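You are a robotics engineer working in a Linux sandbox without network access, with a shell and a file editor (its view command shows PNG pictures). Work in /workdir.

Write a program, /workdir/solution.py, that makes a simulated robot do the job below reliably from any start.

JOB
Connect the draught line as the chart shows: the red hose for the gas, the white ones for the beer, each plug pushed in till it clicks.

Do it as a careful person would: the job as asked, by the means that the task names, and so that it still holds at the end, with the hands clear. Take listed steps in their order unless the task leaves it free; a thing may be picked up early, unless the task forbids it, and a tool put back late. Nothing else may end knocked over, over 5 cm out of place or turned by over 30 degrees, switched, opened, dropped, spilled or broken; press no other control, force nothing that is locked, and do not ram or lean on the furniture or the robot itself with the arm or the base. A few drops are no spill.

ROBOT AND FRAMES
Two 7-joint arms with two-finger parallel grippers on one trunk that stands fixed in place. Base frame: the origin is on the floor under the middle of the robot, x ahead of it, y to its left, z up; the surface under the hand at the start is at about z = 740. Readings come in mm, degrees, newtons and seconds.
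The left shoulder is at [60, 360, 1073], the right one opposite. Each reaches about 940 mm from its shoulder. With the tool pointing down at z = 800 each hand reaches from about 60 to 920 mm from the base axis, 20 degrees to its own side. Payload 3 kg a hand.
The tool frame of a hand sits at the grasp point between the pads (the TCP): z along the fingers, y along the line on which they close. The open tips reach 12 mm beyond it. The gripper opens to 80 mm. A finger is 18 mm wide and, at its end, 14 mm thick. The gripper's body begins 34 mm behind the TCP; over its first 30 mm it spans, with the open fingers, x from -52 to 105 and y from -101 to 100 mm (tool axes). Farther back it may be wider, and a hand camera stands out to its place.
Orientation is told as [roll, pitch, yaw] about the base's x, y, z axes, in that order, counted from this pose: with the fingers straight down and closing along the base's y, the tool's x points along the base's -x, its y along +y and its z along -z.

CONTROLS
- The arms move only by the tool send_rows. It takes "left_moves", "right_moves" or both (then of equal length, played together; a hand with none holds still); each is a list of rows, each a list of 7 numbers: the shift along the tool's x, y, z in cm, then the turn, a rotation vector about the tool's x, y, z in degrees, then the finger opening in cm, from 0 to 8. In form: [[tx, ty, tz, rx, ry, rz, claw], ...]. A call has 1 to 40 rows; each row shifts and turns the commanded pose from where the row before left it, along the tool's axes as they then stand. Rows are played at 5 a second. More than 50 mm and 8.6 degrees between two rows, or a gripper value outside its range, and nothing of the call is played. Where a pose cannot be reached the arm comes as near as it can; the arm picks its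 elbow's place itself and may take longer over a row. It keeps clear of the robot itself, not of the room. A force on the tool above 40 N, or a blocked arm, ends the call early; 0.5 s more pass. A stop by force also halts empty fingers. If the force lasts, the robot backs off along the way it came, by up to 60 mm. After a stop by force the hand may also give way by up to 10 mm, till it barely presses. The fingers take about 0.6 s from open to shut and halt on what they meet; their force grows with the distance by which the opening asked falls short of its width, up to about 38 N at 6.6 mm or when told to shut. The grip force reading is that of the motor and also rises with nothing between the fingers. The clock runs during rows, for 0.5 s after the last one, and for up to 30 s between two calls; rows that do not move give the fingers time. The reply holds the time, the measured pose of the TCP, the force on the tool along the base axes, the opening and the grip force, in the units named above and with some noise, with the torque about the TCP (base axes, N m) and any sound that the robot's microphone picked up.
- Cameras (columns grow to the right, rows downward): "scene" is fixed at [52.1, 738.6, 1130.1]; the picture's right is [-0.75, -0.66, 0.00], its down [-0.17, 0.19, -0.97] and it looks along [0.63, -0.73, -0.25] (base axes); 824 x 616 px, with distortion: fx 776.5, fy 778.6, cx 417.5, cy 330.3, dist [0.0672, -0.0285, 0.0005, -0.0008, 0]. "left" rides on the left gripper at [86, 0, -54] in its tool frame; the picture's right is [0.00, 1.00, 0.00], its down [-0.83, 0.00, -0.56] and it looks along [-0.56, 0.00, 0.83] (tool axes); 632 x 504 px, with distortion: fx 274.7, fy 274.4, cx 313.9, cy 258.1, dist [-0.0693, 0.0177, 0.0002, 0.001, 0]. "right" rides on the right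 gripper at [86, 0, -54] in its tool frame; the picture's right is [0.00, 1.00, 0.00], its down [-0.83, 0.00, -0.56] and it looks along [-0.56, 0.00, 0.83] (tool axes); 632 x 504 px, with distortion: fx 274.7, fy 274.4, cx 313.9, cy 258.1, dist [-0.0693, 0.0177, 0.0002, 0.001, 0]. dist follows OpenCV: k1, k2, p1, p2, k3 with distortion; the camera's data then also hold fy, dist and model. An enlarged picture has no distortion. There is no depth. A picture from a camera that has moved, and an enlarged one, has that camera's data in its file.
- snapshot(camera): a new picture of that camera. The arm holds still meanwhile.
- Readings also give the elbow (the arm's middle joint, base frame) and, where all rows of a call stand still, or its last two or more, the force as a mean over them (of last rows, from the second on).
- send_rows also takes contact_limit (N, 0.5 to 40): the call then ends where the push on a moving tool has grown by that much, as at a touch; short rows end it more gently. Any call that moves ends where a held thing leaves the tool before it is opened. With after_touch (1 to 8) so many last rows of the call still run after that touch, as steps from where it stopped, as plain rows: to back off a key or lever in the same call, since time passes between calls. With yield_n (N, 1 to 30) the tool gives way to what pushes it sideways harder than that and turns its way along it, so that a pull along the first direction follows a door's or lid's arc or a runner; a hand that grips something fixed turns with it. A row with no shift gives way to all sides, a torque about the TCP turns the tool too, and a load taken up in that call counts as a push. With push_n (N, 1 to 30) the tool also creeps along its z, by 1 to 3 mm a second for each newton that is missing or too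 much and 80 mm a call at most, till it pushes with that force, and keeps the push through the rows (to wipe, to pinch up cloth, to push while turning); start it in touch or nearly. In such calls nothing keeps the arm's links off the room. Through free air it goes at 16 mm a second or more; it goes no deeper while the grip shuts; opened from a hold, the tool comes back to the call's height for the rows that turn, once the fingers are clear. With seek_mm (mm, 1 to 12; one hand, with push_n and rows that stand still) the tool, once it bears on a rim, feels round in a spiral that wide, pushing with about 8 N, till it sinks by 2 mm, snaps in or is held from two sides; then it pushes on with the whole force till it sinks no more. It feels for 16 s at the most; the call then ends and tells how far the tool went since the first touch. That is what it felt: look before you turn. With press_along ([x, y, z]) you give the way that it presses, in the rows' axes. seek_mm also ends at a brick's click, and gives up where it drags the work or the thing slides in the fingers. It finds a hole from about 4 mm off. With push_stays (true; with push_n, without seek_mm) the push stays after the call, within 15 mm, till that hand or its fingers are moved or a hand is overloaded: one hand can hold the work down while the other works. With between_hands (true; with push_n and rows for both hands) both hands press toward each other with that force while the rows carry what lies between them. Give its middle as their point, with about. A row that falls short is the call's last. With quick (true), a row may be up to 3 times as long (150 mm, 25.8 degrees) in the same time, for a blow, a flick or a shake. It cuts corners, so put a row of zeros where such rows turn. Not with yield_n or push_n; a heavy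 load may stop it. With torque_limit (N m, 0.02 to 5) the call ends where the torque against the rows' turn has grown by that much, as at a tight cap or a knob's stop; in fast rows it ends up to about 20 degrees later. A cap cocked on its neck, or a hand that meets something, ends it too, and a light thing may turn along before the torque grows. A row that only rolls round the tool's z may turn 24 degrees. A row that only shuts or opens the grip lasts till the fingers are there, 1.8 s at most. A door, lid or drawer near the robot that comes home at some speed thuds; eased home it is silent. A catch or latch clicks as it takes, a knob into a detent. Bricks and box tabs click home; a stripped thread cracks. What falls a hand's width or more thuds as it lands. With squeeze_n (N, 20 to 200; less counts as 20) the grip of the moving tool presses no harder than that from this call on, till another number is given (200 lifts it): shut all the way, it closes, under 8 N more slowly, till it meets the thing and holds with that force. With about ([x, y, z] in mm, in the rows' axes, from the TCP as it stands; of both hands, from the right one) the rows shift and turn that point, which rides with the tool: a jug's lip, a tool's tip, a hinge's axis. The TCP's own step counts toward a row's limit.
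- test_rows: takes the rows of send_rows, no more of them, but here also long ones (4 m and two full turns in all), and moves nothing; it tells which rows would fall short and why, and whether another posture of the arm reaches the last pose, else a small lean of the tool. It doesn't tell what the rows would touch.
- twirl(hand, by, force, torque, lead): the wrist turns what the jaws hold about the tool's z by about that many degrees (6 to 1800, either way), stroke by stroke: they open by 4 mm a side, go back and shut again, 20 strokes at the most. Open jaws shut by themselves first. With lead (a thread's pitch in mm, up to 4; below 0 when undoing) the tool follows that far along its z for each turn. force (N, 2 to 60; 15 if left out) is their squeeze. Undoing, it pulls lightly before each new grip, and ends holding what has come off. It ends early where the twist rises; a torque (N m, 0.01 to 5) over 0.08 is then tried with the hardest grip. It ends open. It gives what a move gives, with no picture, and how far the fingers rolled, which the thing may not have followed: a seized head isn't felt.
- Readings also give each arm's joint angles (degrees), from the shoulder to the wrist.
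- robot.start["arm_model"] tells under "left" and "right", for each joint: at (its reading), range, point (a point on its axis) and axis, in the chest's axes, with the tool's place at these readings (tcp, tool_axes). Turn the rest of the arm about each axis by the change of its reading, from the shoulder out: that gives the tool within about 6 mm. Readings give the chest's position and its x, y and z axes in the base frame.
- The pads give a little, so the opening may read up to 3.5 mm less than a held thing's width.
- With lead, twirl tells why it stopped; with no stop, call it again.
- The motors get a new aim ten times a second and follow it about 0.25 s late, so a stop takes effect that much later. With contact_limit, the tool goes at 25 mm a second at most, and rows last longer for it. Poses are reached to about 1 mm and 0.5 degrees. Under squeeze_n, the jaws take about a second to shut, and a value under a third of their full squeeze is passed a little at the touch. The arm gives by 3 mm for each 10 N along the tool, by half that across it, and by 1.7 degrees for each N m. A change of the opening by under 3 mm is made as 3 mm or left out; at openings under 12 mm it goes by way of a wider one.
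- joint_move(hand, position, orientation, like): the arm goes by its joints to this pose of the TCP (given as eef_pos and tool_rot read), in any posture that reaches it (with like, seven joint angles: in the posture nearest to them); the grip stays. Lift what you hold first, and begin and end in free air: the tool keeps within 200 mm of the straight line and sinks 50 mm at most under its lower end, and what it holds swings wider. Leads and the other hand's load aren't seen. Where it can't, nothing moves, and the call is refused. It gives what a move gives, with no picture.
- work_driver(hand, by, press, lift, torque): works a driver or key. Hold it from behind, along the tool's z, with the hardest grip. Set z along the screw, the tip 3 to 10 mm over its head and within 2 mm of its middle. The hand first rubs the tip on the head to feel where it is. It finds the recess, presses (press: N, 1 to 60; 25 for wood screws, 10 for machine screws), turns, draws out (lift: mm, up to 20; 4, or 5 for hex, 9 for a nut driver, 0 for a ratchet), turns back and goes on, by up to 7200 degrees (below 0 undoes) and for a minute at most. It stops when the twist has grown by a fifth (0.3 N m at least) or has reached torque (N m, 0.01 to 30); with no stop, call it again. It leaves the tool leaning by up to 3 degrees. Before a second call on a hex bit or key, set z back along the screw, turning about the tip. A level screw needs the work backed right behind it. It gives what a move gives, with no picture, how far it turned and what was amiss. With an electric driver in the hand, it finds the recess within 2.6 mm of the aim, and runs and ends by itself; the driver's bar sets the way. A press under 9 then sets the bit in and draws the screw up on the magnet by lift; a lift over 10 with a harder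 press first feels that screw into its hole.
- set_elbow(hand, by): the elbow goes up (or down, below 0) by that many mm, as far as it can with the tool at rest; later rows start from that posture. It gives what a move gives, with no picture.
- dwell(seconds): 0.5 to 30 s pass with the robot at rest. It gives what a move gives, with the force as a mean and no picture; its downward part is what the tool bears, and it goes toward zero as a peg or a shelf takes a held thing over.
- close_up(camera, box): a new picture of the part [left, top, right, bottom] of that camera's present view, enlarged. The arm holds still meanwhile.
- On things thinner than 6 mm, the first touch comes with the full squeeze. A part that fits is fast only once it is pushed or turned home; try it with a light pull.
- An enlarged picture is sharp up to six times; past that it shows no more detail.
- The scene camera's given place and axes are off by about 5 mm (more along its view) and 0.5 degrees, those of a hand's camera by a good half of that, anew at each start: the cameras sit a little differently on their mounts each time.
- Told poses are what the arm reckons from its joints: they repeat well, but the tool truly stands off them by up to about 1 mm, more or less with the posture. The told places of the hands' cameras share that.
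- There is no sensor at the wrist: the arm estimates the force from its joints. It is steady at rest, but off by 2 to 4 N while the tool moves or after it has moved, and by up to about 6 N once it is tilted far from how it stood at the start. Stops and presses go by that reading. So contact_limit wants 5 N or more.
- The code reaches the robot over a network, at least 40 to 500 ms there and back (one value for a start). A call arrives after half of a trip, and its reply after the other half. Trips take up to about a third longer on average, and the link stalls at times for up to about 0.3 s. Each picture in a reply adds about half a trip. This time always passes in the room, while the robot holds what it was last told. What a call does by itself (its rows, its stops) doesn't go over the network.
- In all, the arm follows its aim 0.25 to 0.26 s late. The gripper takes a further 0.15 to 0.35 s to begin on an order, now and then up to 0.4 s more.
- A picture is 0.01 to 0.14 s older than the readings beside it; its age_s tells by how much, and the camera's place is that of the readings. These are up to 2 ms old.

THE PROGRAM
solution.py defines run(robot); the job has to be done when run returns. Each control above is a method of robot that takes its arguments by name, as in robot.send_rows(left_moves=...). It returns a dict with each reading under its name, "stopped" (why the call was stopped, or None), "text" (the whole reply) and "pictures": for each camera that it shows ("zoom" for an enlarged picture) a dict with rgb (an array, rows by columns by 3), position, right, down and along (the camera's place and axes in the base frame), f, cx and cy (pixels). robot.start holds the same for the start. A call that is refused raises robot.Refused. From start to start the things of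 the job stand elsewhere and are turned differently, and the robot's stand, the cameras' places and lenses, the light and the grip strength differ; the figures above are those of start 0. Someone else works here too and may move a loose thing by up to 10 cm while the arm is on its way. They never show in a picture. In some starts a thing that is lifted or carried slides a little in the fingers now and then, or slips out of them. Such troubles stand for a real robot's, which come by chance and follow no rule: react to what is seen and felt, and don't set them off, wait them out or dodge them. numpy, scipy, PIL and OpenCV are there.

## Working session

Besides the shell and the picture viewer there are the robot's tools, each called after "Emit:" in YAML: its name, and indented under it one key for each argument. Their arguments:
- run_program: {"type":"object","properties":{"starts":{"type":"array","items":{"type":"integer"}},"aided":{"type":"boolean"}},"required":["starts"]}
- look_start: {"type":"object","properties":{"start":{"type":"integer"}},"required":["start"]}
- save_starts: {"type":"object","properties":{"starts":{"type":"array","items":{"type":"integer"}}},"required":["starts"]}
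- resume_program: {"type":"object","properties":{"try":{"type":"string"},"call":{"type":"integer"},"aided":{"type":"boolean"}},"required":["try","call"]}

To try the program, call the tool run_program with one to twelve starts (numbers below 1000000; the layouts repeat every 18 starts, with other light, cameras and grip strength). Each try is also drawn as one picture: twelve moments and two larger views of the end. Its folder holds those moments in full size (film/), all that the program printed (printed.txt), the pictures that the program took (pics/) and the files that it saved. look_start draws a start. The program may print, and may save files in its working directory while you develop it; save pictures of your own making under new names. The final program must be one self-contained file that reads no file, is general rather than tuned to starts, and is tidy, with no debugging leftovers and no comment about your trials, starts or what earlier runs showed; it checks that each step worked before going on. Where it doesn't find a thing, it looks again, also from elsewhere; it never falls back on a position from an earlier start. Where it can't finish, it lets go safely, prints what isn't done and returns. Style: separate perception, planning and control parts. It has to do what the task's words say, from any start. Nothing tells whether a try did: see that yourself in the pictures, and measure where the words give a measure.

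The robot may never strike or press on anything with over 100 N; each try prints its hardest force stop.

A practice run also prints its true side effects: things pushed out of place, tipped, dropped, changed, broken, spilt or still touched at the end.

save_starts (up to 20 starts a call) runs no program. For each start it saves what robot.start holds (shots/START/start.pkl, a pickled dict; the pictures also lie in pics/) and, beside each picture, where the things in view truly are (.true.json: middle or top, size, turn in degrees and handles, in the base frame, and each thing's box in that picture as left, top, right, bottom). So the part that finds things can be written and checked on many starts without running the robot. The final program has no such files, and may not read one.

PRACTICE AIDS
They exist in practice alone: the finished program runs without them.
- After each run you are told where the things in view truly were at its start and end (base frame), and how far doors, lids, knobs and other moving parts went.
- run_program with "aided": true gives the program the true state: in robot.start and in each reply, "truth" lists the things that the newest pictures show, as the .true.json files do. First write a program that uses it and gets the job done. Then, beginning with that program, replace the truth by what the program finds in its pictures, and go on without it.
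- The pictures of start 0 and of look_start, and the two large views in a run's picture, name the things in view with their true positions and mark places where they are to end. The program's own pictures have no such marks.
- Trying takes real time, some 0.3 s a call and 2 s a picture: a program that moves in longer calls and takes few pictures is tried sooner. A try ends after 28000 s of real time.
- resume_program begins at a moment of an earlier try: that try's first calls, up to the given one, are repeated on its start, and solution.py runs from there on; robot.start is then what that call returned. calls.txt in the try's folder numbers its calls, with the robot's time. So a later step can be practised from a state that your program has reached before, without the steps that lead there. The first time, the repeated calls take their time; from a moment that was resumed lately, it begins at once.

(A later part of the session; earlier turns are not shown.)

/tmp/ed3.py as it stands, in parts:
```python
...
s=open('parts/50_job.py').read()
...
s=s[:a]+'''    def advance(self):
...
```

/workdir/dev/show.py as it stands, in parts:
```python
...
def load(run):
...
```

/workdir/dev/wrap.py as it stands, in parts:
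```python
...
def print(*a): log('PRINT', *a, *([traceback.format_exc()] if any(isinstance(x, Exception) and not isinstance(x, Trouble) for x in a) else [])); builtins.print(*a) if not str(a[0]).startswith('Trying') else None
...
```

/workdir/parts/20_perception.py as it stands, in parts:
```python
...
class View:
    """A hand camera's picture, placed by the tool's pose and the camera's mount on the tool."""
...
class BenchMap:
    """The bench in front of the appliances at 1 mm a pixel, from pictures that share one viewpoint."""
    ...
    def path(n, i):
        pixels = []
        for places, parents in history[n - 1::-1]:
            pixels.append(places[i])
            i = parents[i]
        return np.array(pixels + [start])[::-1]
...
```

View /workdir/runs/048_start166/film.png

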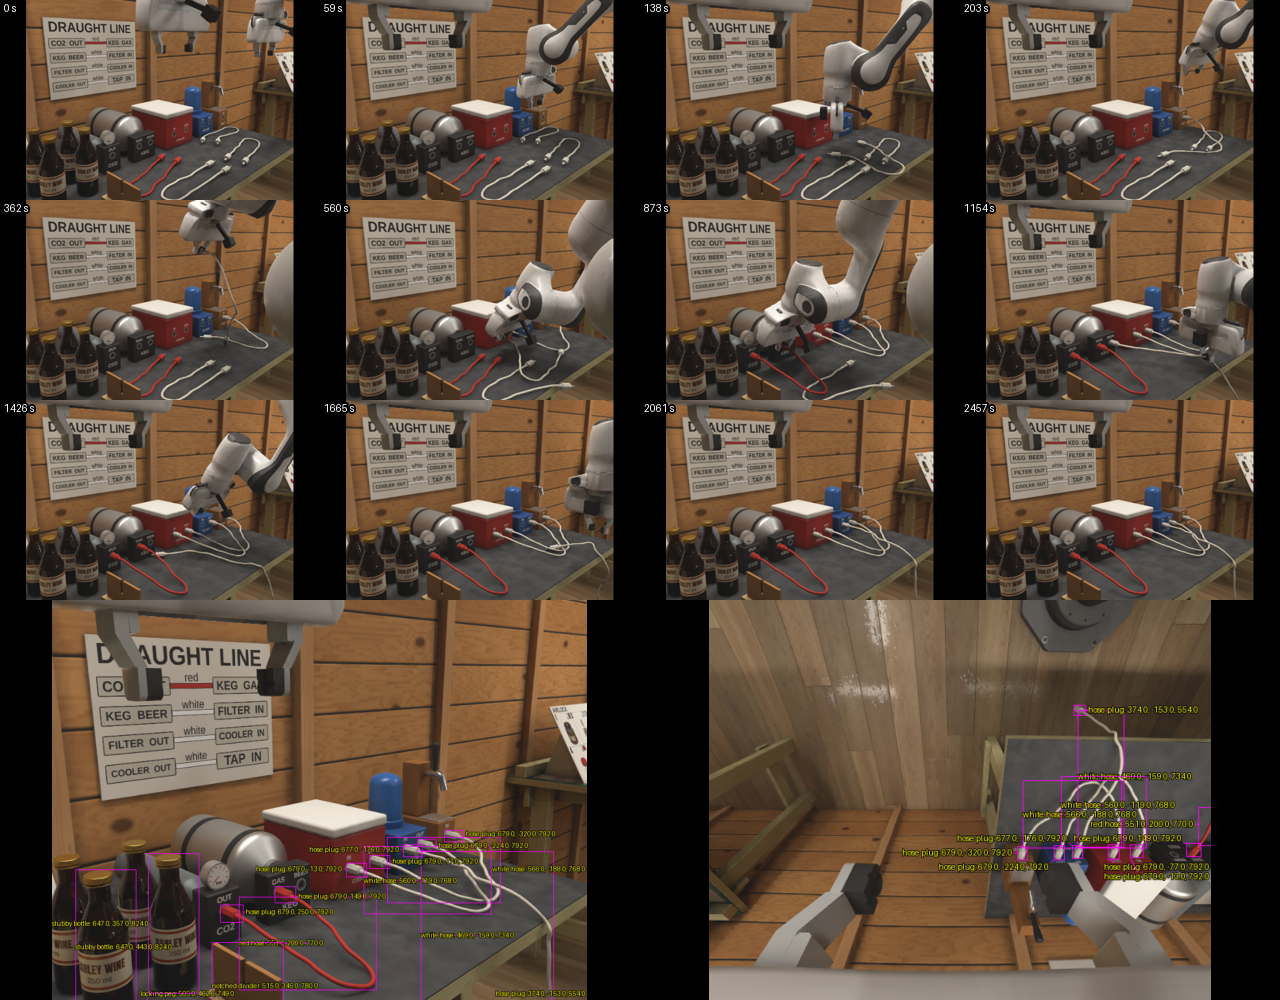

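```bash
cd /workdir && ls runs/048_start166 && ls runs/048_start166/pics | wc -l && sed -n 1,30p runs/048_start166/calls.txt | cut -c1-200; cat dev/wrap.py | head -120; cat dev/build.sh; cat dev/mkres.py
```

```text
calls.txt
film
film.png
pics
printed.txt
solution.py
422
1 1.8 s joint_move
2 3.3 s joint_move
3 3.5 s snapshot
4 5.7 s joint_move
5 5.9 s snapshot
6 7.7 s joint_move
7 7.8 s snapshot
8 9.1 s joint_move
9 9.3 s snapshot
10 12.8 s joint_move
11 12.9 s snapshot
12 14.5 s joint_move
13 14.7 s snapshot
14 17.3 s joint_move
15 17.5 s snapshot
16 18.4 s send_rows
17 21.0 s joint_move
18 23.6 s joint_move
19 23.8 s snapshot
20 25.6 s joint_move
21 25.8 s snapshot
22 27.3 s joint_move
23 27.4 s snapshot
24 30.7 s joint_move
25 30.9 s snapshot
26 32.4 s joint_move
27 32.5 s snapshot
28 35.1 s joint_move
29 35.2 s snapshot
30 40.8 s send_rows


# ===== dev wrapper =====
import pickle, time, traceback, builtins
np.set_printoptions(precision=1, suppress=True, linewidth=200)
LOG = open('log.txt', 'w'); REC = []
def log(*a): LOG.write(' '.join(map(str, a)) + '\n'); LOG.flush()
def print(*a): log('PRINT', *a, *([traceback.format_exc()] if any(isinstance(x, Exception) and not isinstance(x, Trouble) for x in a) else [])); builtins.print(*a) if not str(a[0]).startswith('Trying') else None
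_note = Hand.note
def note(self, r):
    _note(self, r)
    extra = [l for l in r['text'].split('\n') if not l.startswith(('t:', 'left_', 'right_', 'chest', 'left joints', 'right joints'))]
    log('  ', r.get('t'), self.side[0], self.position, r[self.side + '_tool_rot'], 'F', r[self.side + '_force'], 'w', self.width, 'J', [int(a) for a in r[self.side + '_joint angles']], *extra)
Hand.note = note
_BM = BenchMap.__init__
def bm(self, tiles, *a):
    _BM(self, tiles, *a); REC.append(('bench', [(t.picture, t.tool_position, t.tool_axes) for t in tiles], a))
BenchMap.__init__ = bm
_survey = Job.survey
def survey(self, **k):
    _survey(self, **k); s = self.scene
    REC.append(('scene', dict(sockets=s.sockets, area=s.area, taken=s.taken, mount=self.hand.mount, plugged=list(self.entered), strays=s.strays, beneath=[[s.hoses.index(u) for u in h.beneath.elements()] for h in s.hoses], hoses=[(h.colour, [e and vars(e) for e in h.ends], h.points, h.certainty) for h in s.hoses])))
    log('SCENE', s.taken, [(h.colour[0], h.ports, int(arc_lengths(h.points)[-1]), int(h.certainty), h.ends[1] is not None, [s.hoses.index(u) for u in h.beneath.elements()]) for h in s.hoses], 'strays', len(s.strays))
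Job.survey = survey
_co = Job.carry_out
def co(self, m):
    g = m.grip; rec = dict(hose=[h is m.hose for h in self.scene.hoses].index(True), grip=vars(g), controls=m.controls, cost=m.cost, outcome=m.outcome, ok=False)
    REC.append(('move', rec)); log('MOVE', g.kind, m.hose.colour, g.side, g.port, 'link', g.link, g.start, 'cost %.2f %.2f' % (m.cost, g.cost), m.controls[3])
    _co(self, m); rec['ok'] = True
Job.carry_out = co
_fp = fit_plug
def fit_plug(views, colour, guess, search):
    p, q = _fp(views, colour, guess, search); REC.append(('fit', [(v.picture, v.tool_position, v.tool_axes) for v in views], colour, vars(guess), vars(p), q)); log('   FIT', p.centre, round(p.yaw, 1), 'pitch %.1f' % p.pitch, 'from', guess.centre, round(guess.yaw, 1), 'q %.2f' % q); return p, q
_fs = find_stretch
def find_stretch(view, colour, place, yaw):
    r = _fs(view, colour, place, yaw); log('   STRETCH', place, r); REC.append(('stretch', (view.picture, view.tool_position, view.tool_axes), colour, place, yaw)); return r
_ir = Hand.in_reach
def ir(self, *p):
    r = _ir(self, *p); log('   TEST', len(p), r); return r
Hand.in_reach = ir
MOST_MOVES = 40
_ph = Job.press_home
def ph(self, port):
    log('PRESS', port); REC.append(('press', port)); _ph(self, port)
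Job.press_home = ph
_run = run
def run(robot):
    t0 = time.process_time()
    try: _run(robot)
    except Exception: log(traceback.format_exc()); builtins.print(traceback.format_exc()[-600:])
    pickle.dump(dict(start={k: v for k, v in robot.start.items() if k != 'pictures'}, rec=REC), open('rec.pkl', 'wb'))
    builtins.print(''.join(dict(insert='I',pull='p',hoist='h',rake='r')[r[1]['grip']['kind']] + ('' if r[1]['ok'] else '!') for r in REC if r[0] == 'move'), 'presses', sum(r[0] == 'press' for r in REC), 'cpu', int(time.process_time() - t0))
cd /workdir; cat parts/*.py > solution.py; for f in "$@"; do cat dev/$f.py >> solution.py; done; python3 -c "import ast;ast.parse(open('solution.py').read())"
# mkres.py run:k ...  -> dev/res.py with the state of those moments; prints the call numbers
import sys,re,pickle,numpy as np
S={}
for a in sys.argv[1:]:
    run,k=a.split(':');L=open('runs/%s/log.txt'%run).read().split('\n');t=0;n=0;side=[];last='r'
    for l in L:
        m=re.match(r'\s+([\d.]+) ([lr]) \[',l)
        if m:
            last=m[2]
            if n<=int(k):t=float(m[1])
        if l.startswith('SCENE'): n+=1;side.append(dict(l='left',r='right')[last])
    C=[l.split() for l in open('runs/%s/calls.txt'%run) if l[0].isdigit()]
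    print(a,[c for c in C if float(c[1])<=t+0.05][-1][0])
    sc=[r[1] for r in pickle.load(open('runs/%s/rec.pkl'%run,'rb'))['rec'] if r[0]=='scene']
    by={s:c for s,c in zip(side,sc)}
    for s,o in(('left','right'),('right','left')): by.setdefault(s,by.get(o))
    S[t]=dict(area=[float(v) for v in sc[0]['area']],entered=list(sc[int(k)]['taken']),sockets={s:{p:v.tolist() for p,v in c['sockets'].items()} for s,c in by.items()},mount={s:c['mount'].tolist() for s,c in by.items()})
open('dev/res.py','w').write('''
STATES = %r
_init = Job.__init__
def init(self, robot):
    st = dict(robot.start); st['pictures'] = {s: robot.snapshot(camera=s)['pictures'][s] for s in ('left', 'right')}
    robot.start = st
    _init(self, robot); self.state = STATES[min(STATES, key=lambda t: abs(t - st['t']))]
    self.entered = set(self.state['entered'])
Job.__init__ = init
def fs(self):
    self.sockets = {s: {p: np.array(v) for p, v in d.items()} for s, d in self.state['sockets'].items()}
    for s, h in self.hands.items(): h.mount = np.array(self.state['mount'][s])
    self.scene = Scene(self.sockets['right'], tuple(self.state['area']), [], (), np.zeros((0, 3)))
Job.find_sockets = fs
'''%S)
```

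```bash
cd /workdir && ls runs/048_start166/pics | sed -n 1,60p | tr '\n' ' '; echo; cat runs/048_start166/pics/$(ls runs/048_start166/pics | grep json | sed -n 20p); echo; cat dev/show3.py; cat dev/plan.py
```

```text
000_left.json 000_left.png 000_right.json 000_right.png 000_scene.json 000_scene.png 003_right.json 003_right.png 006_right.json 006_right.png 008_right.json 008_right.png 010_right.json 010_right.png 013_right.json 013_right.png 015_right.json 015_right.png 017_right.json 017_right.png 023_left.json 023_left.png 025_left.json 025_left.png 027_left.json 027_left.png 030_left.json 030_left.png 032_left.json 032_left.png 034_left.json 034_left.png 038_zoom.json 038_zoom.png 039_zoom.json 039_zoom.png 045_zoom.json 045_zoom.png 058_zoom.json 058_zoom.png 059_zoom.json 059_zoom.png 063_zoom.json 063_zoom.png 065_zoom.json 065_zoom.png 083_zoom.json 083_zoom.png 084_zoom.json 084_zoom.png 088_zoom.json 088_zoom.png 090_zoom.json 090_zoom.png 093_zoom.json 093_zoom.png 1000_zoom.json 1000_zoom.png 1015_zoom.json 1015_zoom.png 
{"position": [473.4, -34.0, 1156.7], "right": [0.0018, 1.0, 0.0001], "down": [0.8958, -0.0017, 0.4445], "along": [0.4445, -0.0007, -0.8958], "f": 478.1, "cx": 598.8, "cy": 458.0, "age_s": 0.048}
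# montage over runs: show3.py run:k ...
__name__='x';exec(open('/workdir/dev/show.py').read())
ims=[]
for a in sys.argv[1:]:
  run,ks=a.split(':');st,O=load('runs/'+run)
  for k in range(int(ks.split('-')[0]),min(int(ks.split('-')[-1])+1,len(O))):
    o=O[k];b=bench_of(o);s=o['scene'];im=draw(b,s.hoses,[e for h in s.hoses for e in h.ends if e],s.area).copy()
    for u in b.pixel(s.strays).astype(int).tolist() if len(s.strays) else (): cv2.circle(im,u,2,(0,128,255),-1)
    if o['move']: im[:60]=0;draw_move(b,im,o['move']);im[60:90]=im[5:35]
    cv2.putText(im,'%s:%d %s %s'%(run[9:],k,'' if o.get('ok',True) else 'FAIL',''.join('%d<%d '%(i,s.hoses.index(u)) for i,h in enumerate(s.hoses) for u in h.beneath)),(400,84),0,.7,(0,255,255),2)
    ims.append(im[60:425,30:])
n=len(ims);mont(ims,'view/m.png',2 if n<=4 else 3,scale=1 if n<=4 else .66)
# re-perceive and re-plan recorded scenes:  plan.py run:k run:k ...
__name__='x';exec(open('/workdir/dev/show.py').read())
def perceive(o,prev=None):
    b=bench_of(o);s=o['scene'];seated=[seated_end(p,s.sockets[p]) for p in s.taken];H=[]
    for colour in("red","white"):
        ends=[e for e in seated if COLOUR_OF[e.port]==colour]+find_plugs(b,colour,seated)
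        H+=trace_hoses(b,colour,ends,s.area,prev.hoses if prev else [])
    note_crossings(b,H);return b,Scene(s.sockets,s.area,H,s.taken,find_strays(b,H,s.area))
def replan(a,seed=0):
    run,k=a.split(':');k=int(k);st,O=load('runs/'+run);arms={s:Arm(st,s) for s in('left','right')}
    b,sc=perceive(O[k],O[k-1]['scene'] if k else None);t=time.time()
    m=choose_move(sc,arms,[],Counter(),np.random.default_rng(seed))
    print(a,'beneath',[[sc.hoses.index(u) for u in h.beneath.elements()] for h in sc.hoses],'strays',len(sc.strays),m and (m.grip.kind,sc.hoses.index(m.hose),m.grip.tilt,m.grip.opening,round(m.cost,1)),'%.0fs'%(time.time()-t))
    im=draw(b,sc.hoses,[e for h in sc.hoses for e in h.ends if e],sc.area)
    for u in b.pixel(sc.strays).astype(int).tolist() if len(sc.strays) else (): cv2.circle(im,u,2,(0,128,255),-1)
    if m: im[:60]=0;draw_move(b,im,m);im[40:70]=im[5:35]
    cv2.putText(im,a,(560,62),0,.6,(0,255,255),2);return im[40:]
if sys.argv[0].endswith('plan.py'):
    ims=[replan(a) for a in sys.argv[1:]];n=len(ims);mont(ims,'view/m.png',2 if n<=4 else 3,scale=1 if n<=4 else .7)
def breakdown(P,m):
    g=m.grip;G=[g];pl,ax,yw=path_poses([g],m.controls[None])
    ch,c=P.hoisted(G,m.controls[None,3],1.0) if g.kind==HOIST else P.dragged(G,pl,yw,1.0)
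    d=dict(grip=g.cost,hand=P.hand_cost(G,pl,ax,yw)[0],hose=c[0],peril=P.peril(ch)[0],outlook=np.ravel(P.outlook(G,ch))[0])
    if g.kind!=INSERT and type(P) is Planner: d['sequel']=P.sequel_cost(m)
    return '%s %s L%s %.1f: '%(g.kind,g.port or '',g.link,m.cost)+' '.join('%s %.1f'%kv for kv in d.items())
def explain(a):
    run,k=a.split(':');k=int(k);st,O=load('runs/'+run);arms={s:Arm(st,s) for s in('left','right')}
    b,sc=perceive(O[k],O[k-1]['scene'] if k else None);print(a)
    for h,line,delay in open_tasks(sc):
        f=[float('%.1f'%fencing(sc,line,chain_of(o))) for o in sc.hoses if o is not h and not o.ports]
        print(' hose',sc.hoses.index(h),line,delay,'fence',f)
        if sum(f)+delay>16: continue
        P=Planner(sc,h,line,arms,[],np.random.default_rng(0))
        for m in P.insertions()+P.shifts()[::3]: print('    ',breakdown(P,m))
```

```bash
cd /workdir && cat > dev/showfinal.py <<'E'
# surveys of a run of the final build: showfinal.py RUN face_x middle a-b
import sys,glob,json,os
a=sys.argv[1:]
src=open('/workdir/parts/00_head.py').read()+open('/workdir/parts/20_perception.py').read()
exec(src)
run,fx,mid=a[0],float(a[1]),float(a[2])
F=sorted(glob.glob('runs/%s/pics/*_zoom.json'%run),key=lambda f:int(os.path.basename(f).split('_')[0]))
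P=[]
for f in F:
    d=json.load(open(f))
    if d['position'][2]>1140: P.append((int(os.path.basename(f).split('_')[0]),f,d))
S=[(P[i],P[i+1]) for i in range(0,len(P)-1,2)]
print(len(S),[s[0][0] for s in S])
lo,hi=map(int,a[3].split('-'));ims=[]
for k in range(lo,min(hi+1,len(S))):
    T=[]
    for n,f,d in S[k]:
        d['rgb']=cv2.imread(f[:-4]+'png')[...,::-1].copy();T.append(View(d,np.array(d['position']),np.eye(3),np.zeros(6)))
    b=BenchMap(T,fx,(mid-395,mid+395));im=np.clip(b.image*95,0,255).astype(np.uint8)[...,::-1].copy()[40:430]
    cv2.putText(im,'%d (%d)'%(k,S[k][0][0]),(10,30),0,1,(0,255,255),2);ims.append(im)
while len(ims)%3: ims.append(0*ims[0])
M=np.vstack([np.hstack(ims[i:i+3]) for i in range(0,len(ims),3)]);cv2.imwrite('view/m.png',cv2.resize(M,None,fx=.66,fy=.66,interpolation=cv2.INTER_AREA))
E
python dev/showfinal.py 048_start166 692 -35 0-14
```

```text
60 [38, 58, 83, 113, 134, 156, 178, 197, 214, 240, 267, 284, 315, 333, 353, 378, 403, 428, 436, 457, 467, 486, 502, 520, 537, 556, 573, 589, 606, 619, 632, 644, 658, 671, 688, 705, 714, 721, 728, 735, 744, 763, 788, 796, 813, 843, 852, 873, 892, 911, 921, 929, 949, 957, 978, 986, 995, 1015, 1025, 1028]
```

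View /workdir/view/m.png

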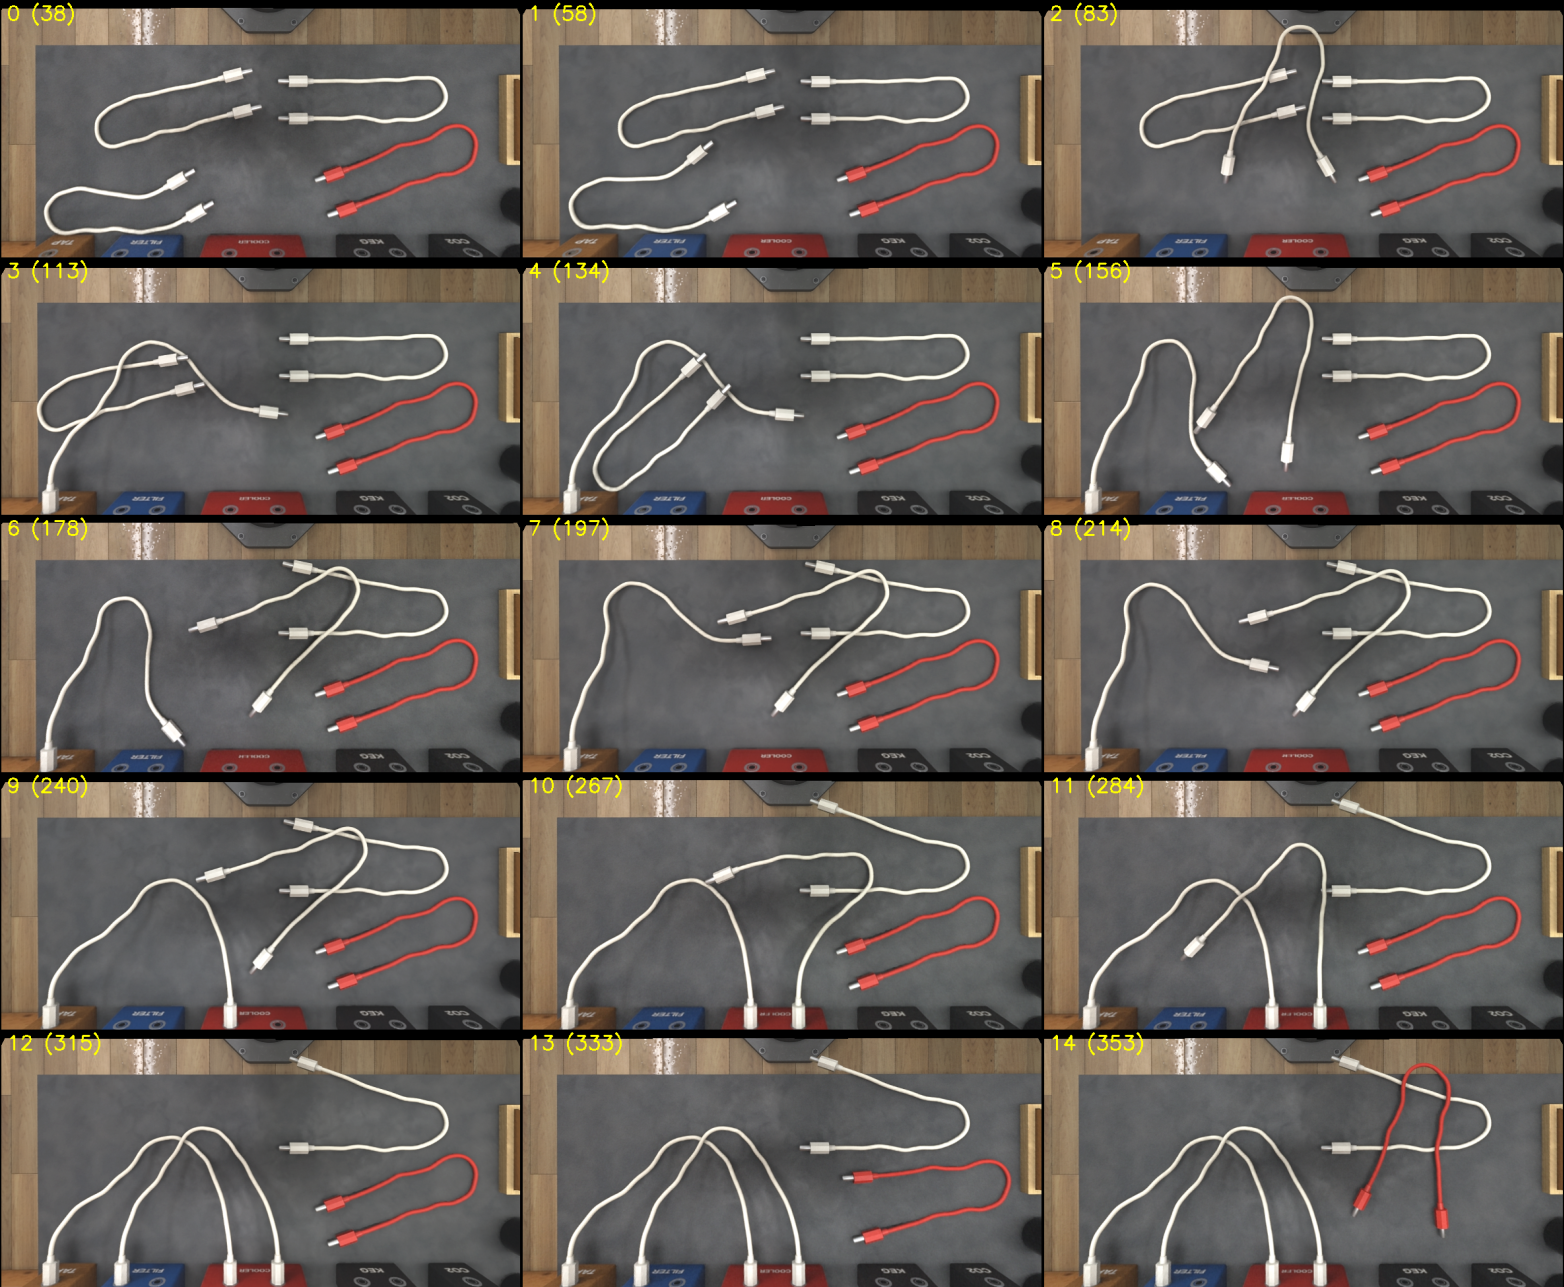

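```bash
cd /workdir && python dev/showfinal.py 048_start166 692 -35 15-29 >/dev/null; cp view/m.png view/m1.png; python dev/showfinal.py 048_start166 692 -35 30-44 > /dev/null
```

```text
(no output)
```

View /workdir/view/m1.png

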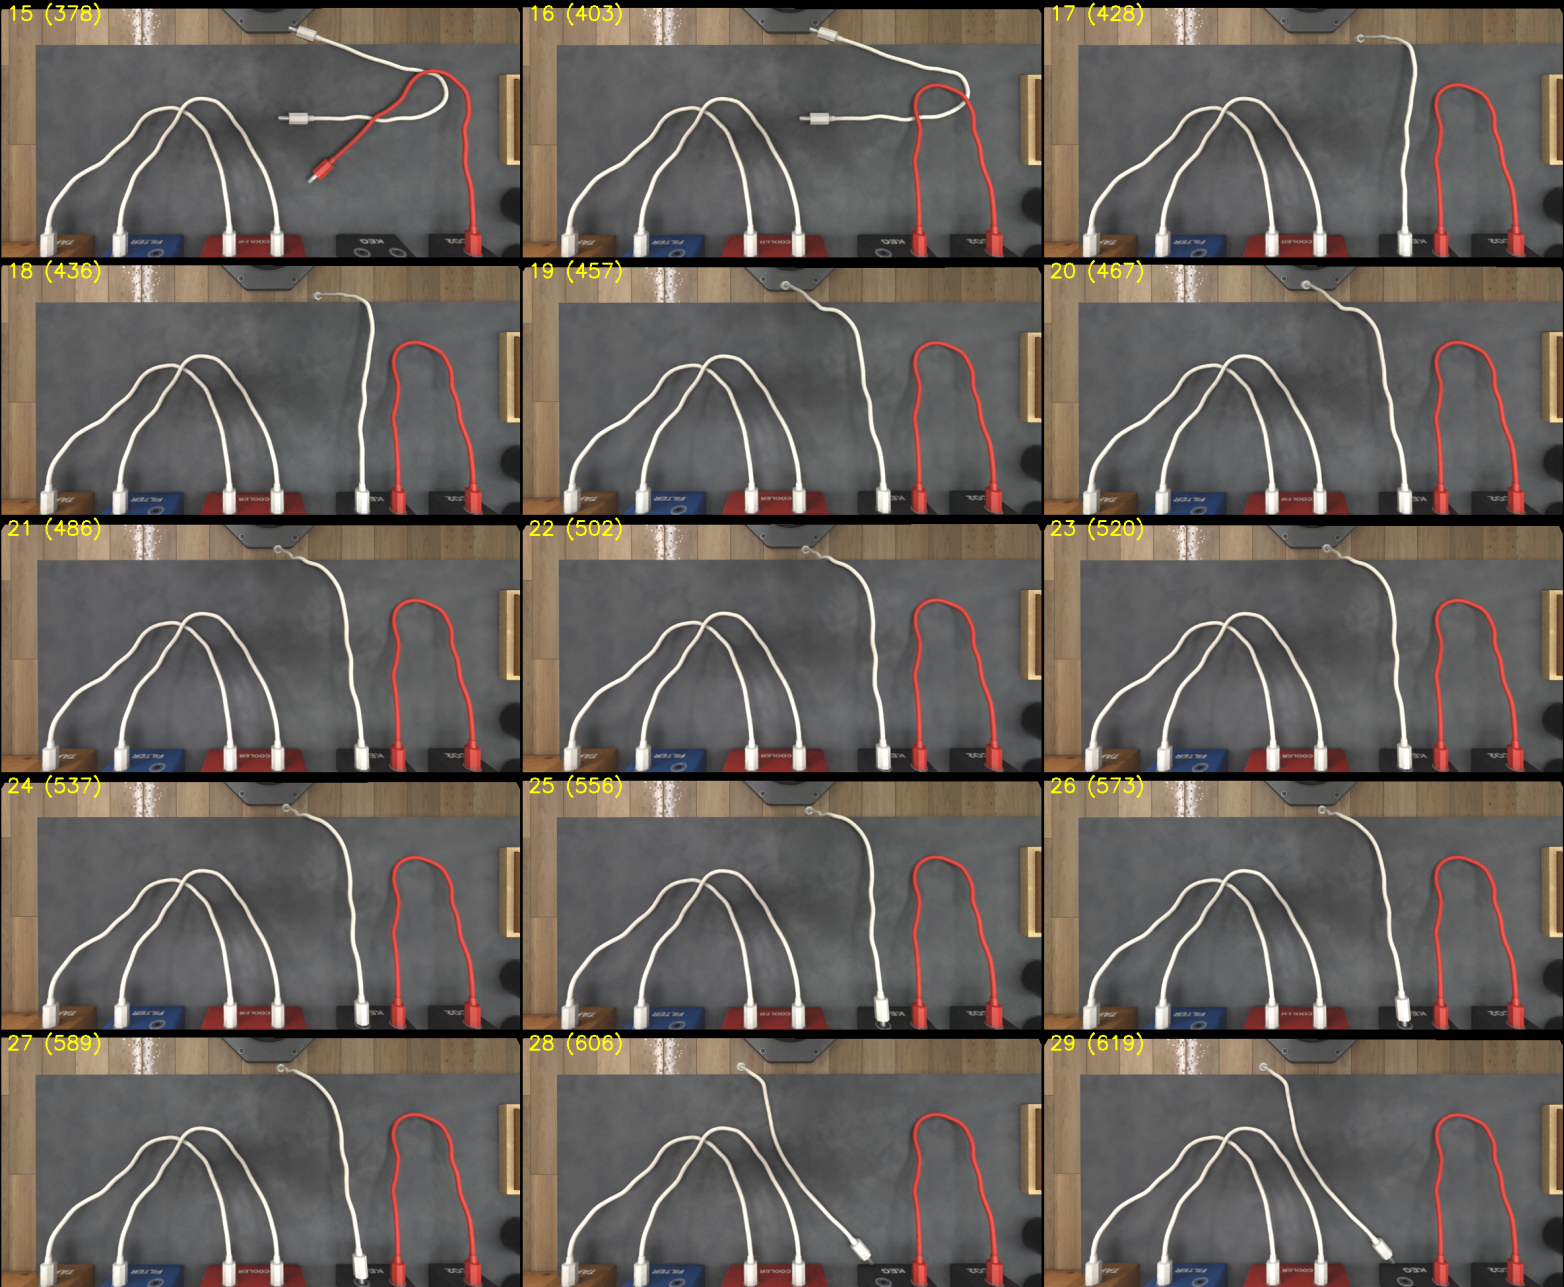

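View /workdir/view/m.png

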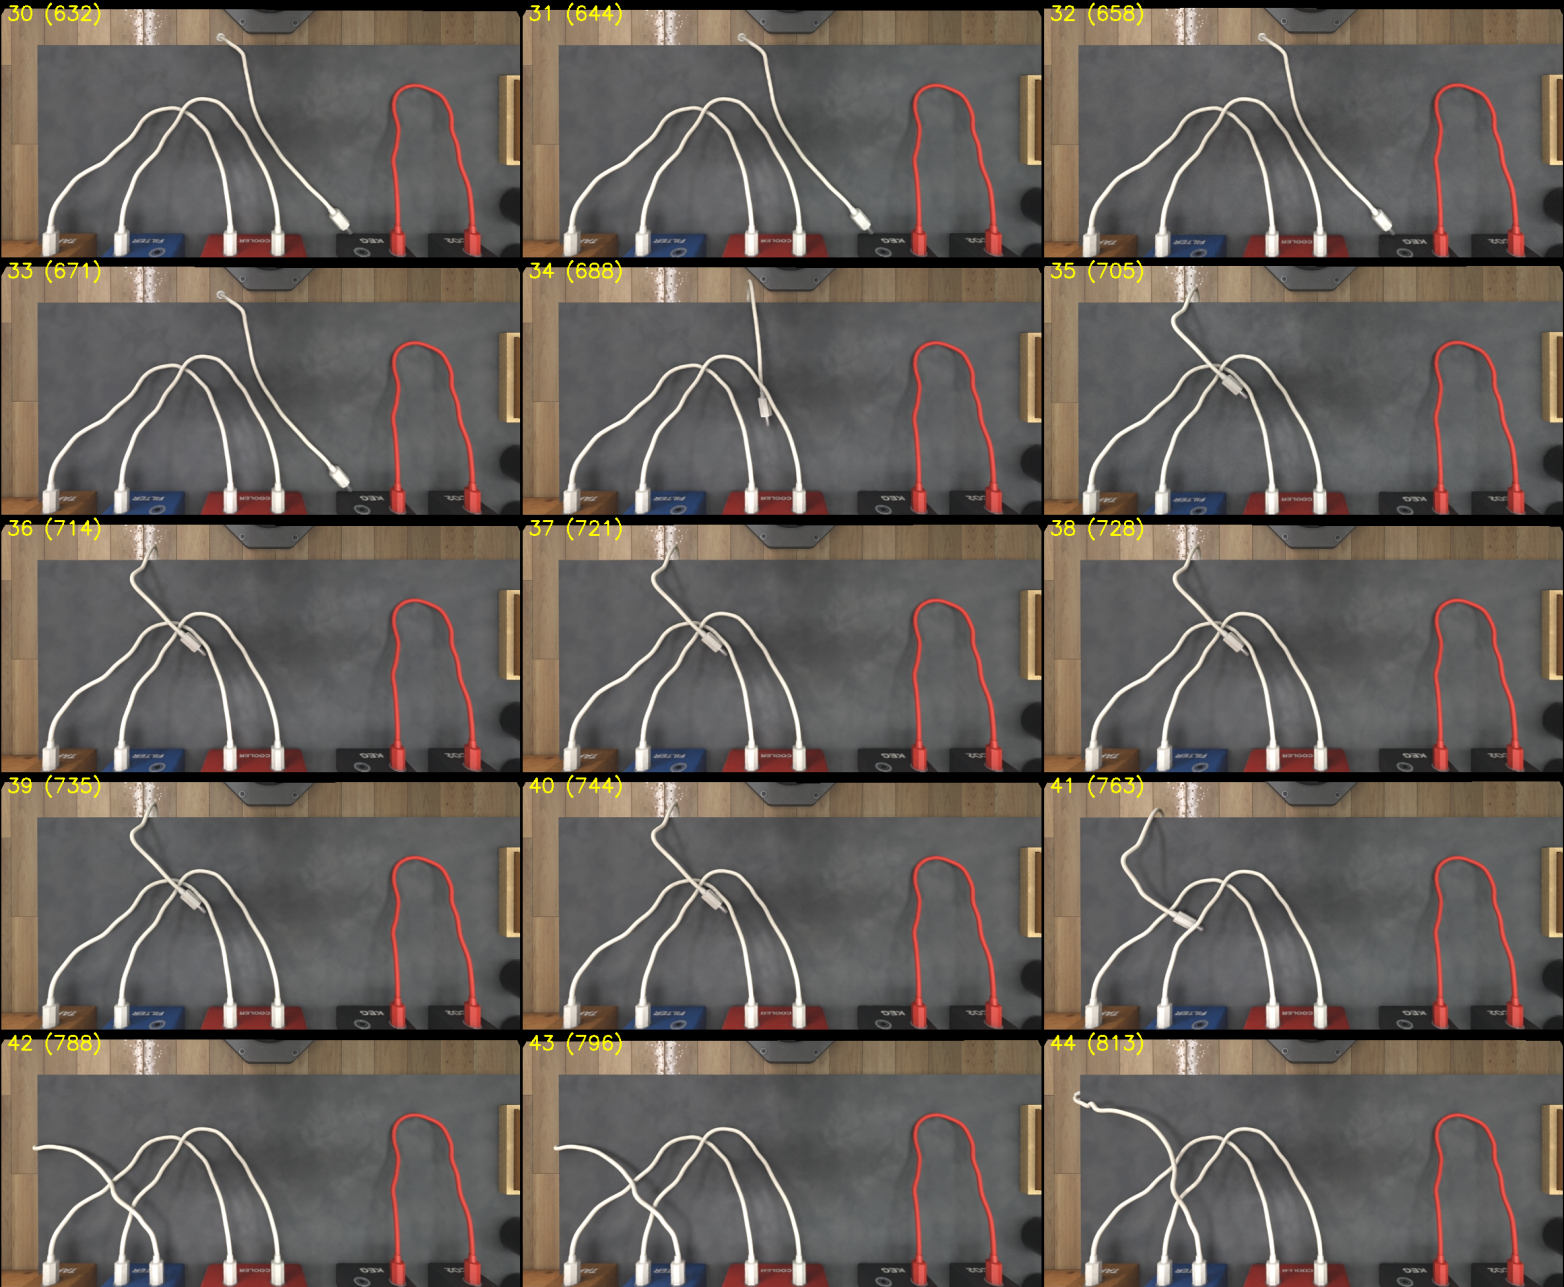

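```bash
cd /workdir && cat dev/show.py; cat dev/ex.py; cat runs/048_start166/pics/006_right.json; echo; cat start0/pics/000_right.json; echo; cat dev/ed.py; ls runs | tail -30 | tr '\n' ' '
```

```text
exec(open('/workdir/dev/lib.py').read())
def load(run):
    D=pickle.load(open(run+'/rec.pkl','rb'));out=[]
    for r in D['rec']:
        if r[0]=='bench': out.append(dict(tiles=r[1],args=r[2],move=None))
        if r[0]=='scene':
            s=r[1];o=out[-1];o['raw']=s
            o['scene']=Scene(s['sockets'],s['area'],[Hose(c,tuple(e and End(**e) for e in E),p,ce) for c,E,p,ce in s['hoses']],s['taken'],s.get('strays',np.zeros((0,3))))
            for h,b in zip(o['scene'].hoses,s.get('beneath',())): h.beneath=Counter(o['scene'].hoses[i] for i in b)
        if r[0]=='move' and 'kind' in r[1]['grip']:
            m=r[1];o=out[-1];o['move']=Move(o['scene'].hoses[m['hose']],Grip(**m['grip']),m['controls'],m['cost'],m['outcome']);o['ok']=m['ok']
    return D['start'],[o for o in out if 'scene' in o]
def bench_of(o): return BenchMap([View(*t,o['raw']['mount']) for t in o['tiles']],*o['args'])
if __name__=='__main__':
    st,O=load(sys.argv[1]);ims=[]
    a,z=(int(sys.argv[2]),int(sys.argv[3])) if len(sys.argv)>2 else (0,99)
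    for k,o in list(enumerate(O))[a:z]:
        b=bench_of(o);s=o['scene'];im=draw(b,s.hoses,[e for h in s.hoses for e in h.ends if e],s.area)
        im=im.copy()
        if o['move']:
            im[:60]=0;draw_move(b,im,o['move']);im[40:70]=im[5:35]
        cv2.putText(im,'%d %s'%(k,'' if o.get('ok',True) else 'FAILED'),(640,62),0,.7,(0,255,255),2)
        ims.append(im[40:])
    n=len(ims);mont(ims,'view/m.png',2 if n<=6 else 3,scale=1 if n<=6 else .8)
exec(open('/workdir/dev/plan.py').read())
for a in sys.argv[1:]: explain(a)
{"position": [478.4, -217.6, 958.0], "right": [0.0011, 1.0, -0.0007], "down": [0.5111, 0.0, 0.8595], "along": [0.8595, -0.0013, -0.5111], "f": 274.7, "cx": 313.9, "cy": 258.1, "fy": 274.4, "dist": [-0.0693, 0.0177, 0.0002, 0.001, 0], "model": "radial", "age_s": 0.047}
{"position": [431.9, -144.0, 1131.5], "right": [-0.001, 1.0, -0.0002], "down": [0.8252, 0.0009, 0.5648], "along": [0.5648, 0.0004, -0.8252], "f": 274.7, "cx": 313.9, "cy": 258.1, "fy": 274.4, "dist": [-0.0693, 0.0177, 0.0002, 0.001, 0], "model": "radial", "age_s": 0.021}
def sub(f,a,b,n=1):
    f={'H':'parts/00_head.py','Q':'parts/20_perception.py','P':'parts/30_planning.py','C':'parts/40_control.py','J':'parts/50_job.py'}.get(f,f)
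    s=open(f).read();assert s.count(a)>=1,(f,a);assert n==0 or s.count(a)==n,(s.count(a),a);open(f,'w').write(s.replace(a,b))
044_start119 044_start122 044_start123 044_start136 044_start137 044_start154 044_start155 045_start117 046_start117 047_start120 047_start121 047_start124 047_start125 047_start126 047_start127 047_start128 047_start129 047_start130 047_start131 047_start132 047_start134 048_start162 048_start163 048_start164 048_start165 048_start166 048_start167 048_start168 048_start169 048_start170 
```

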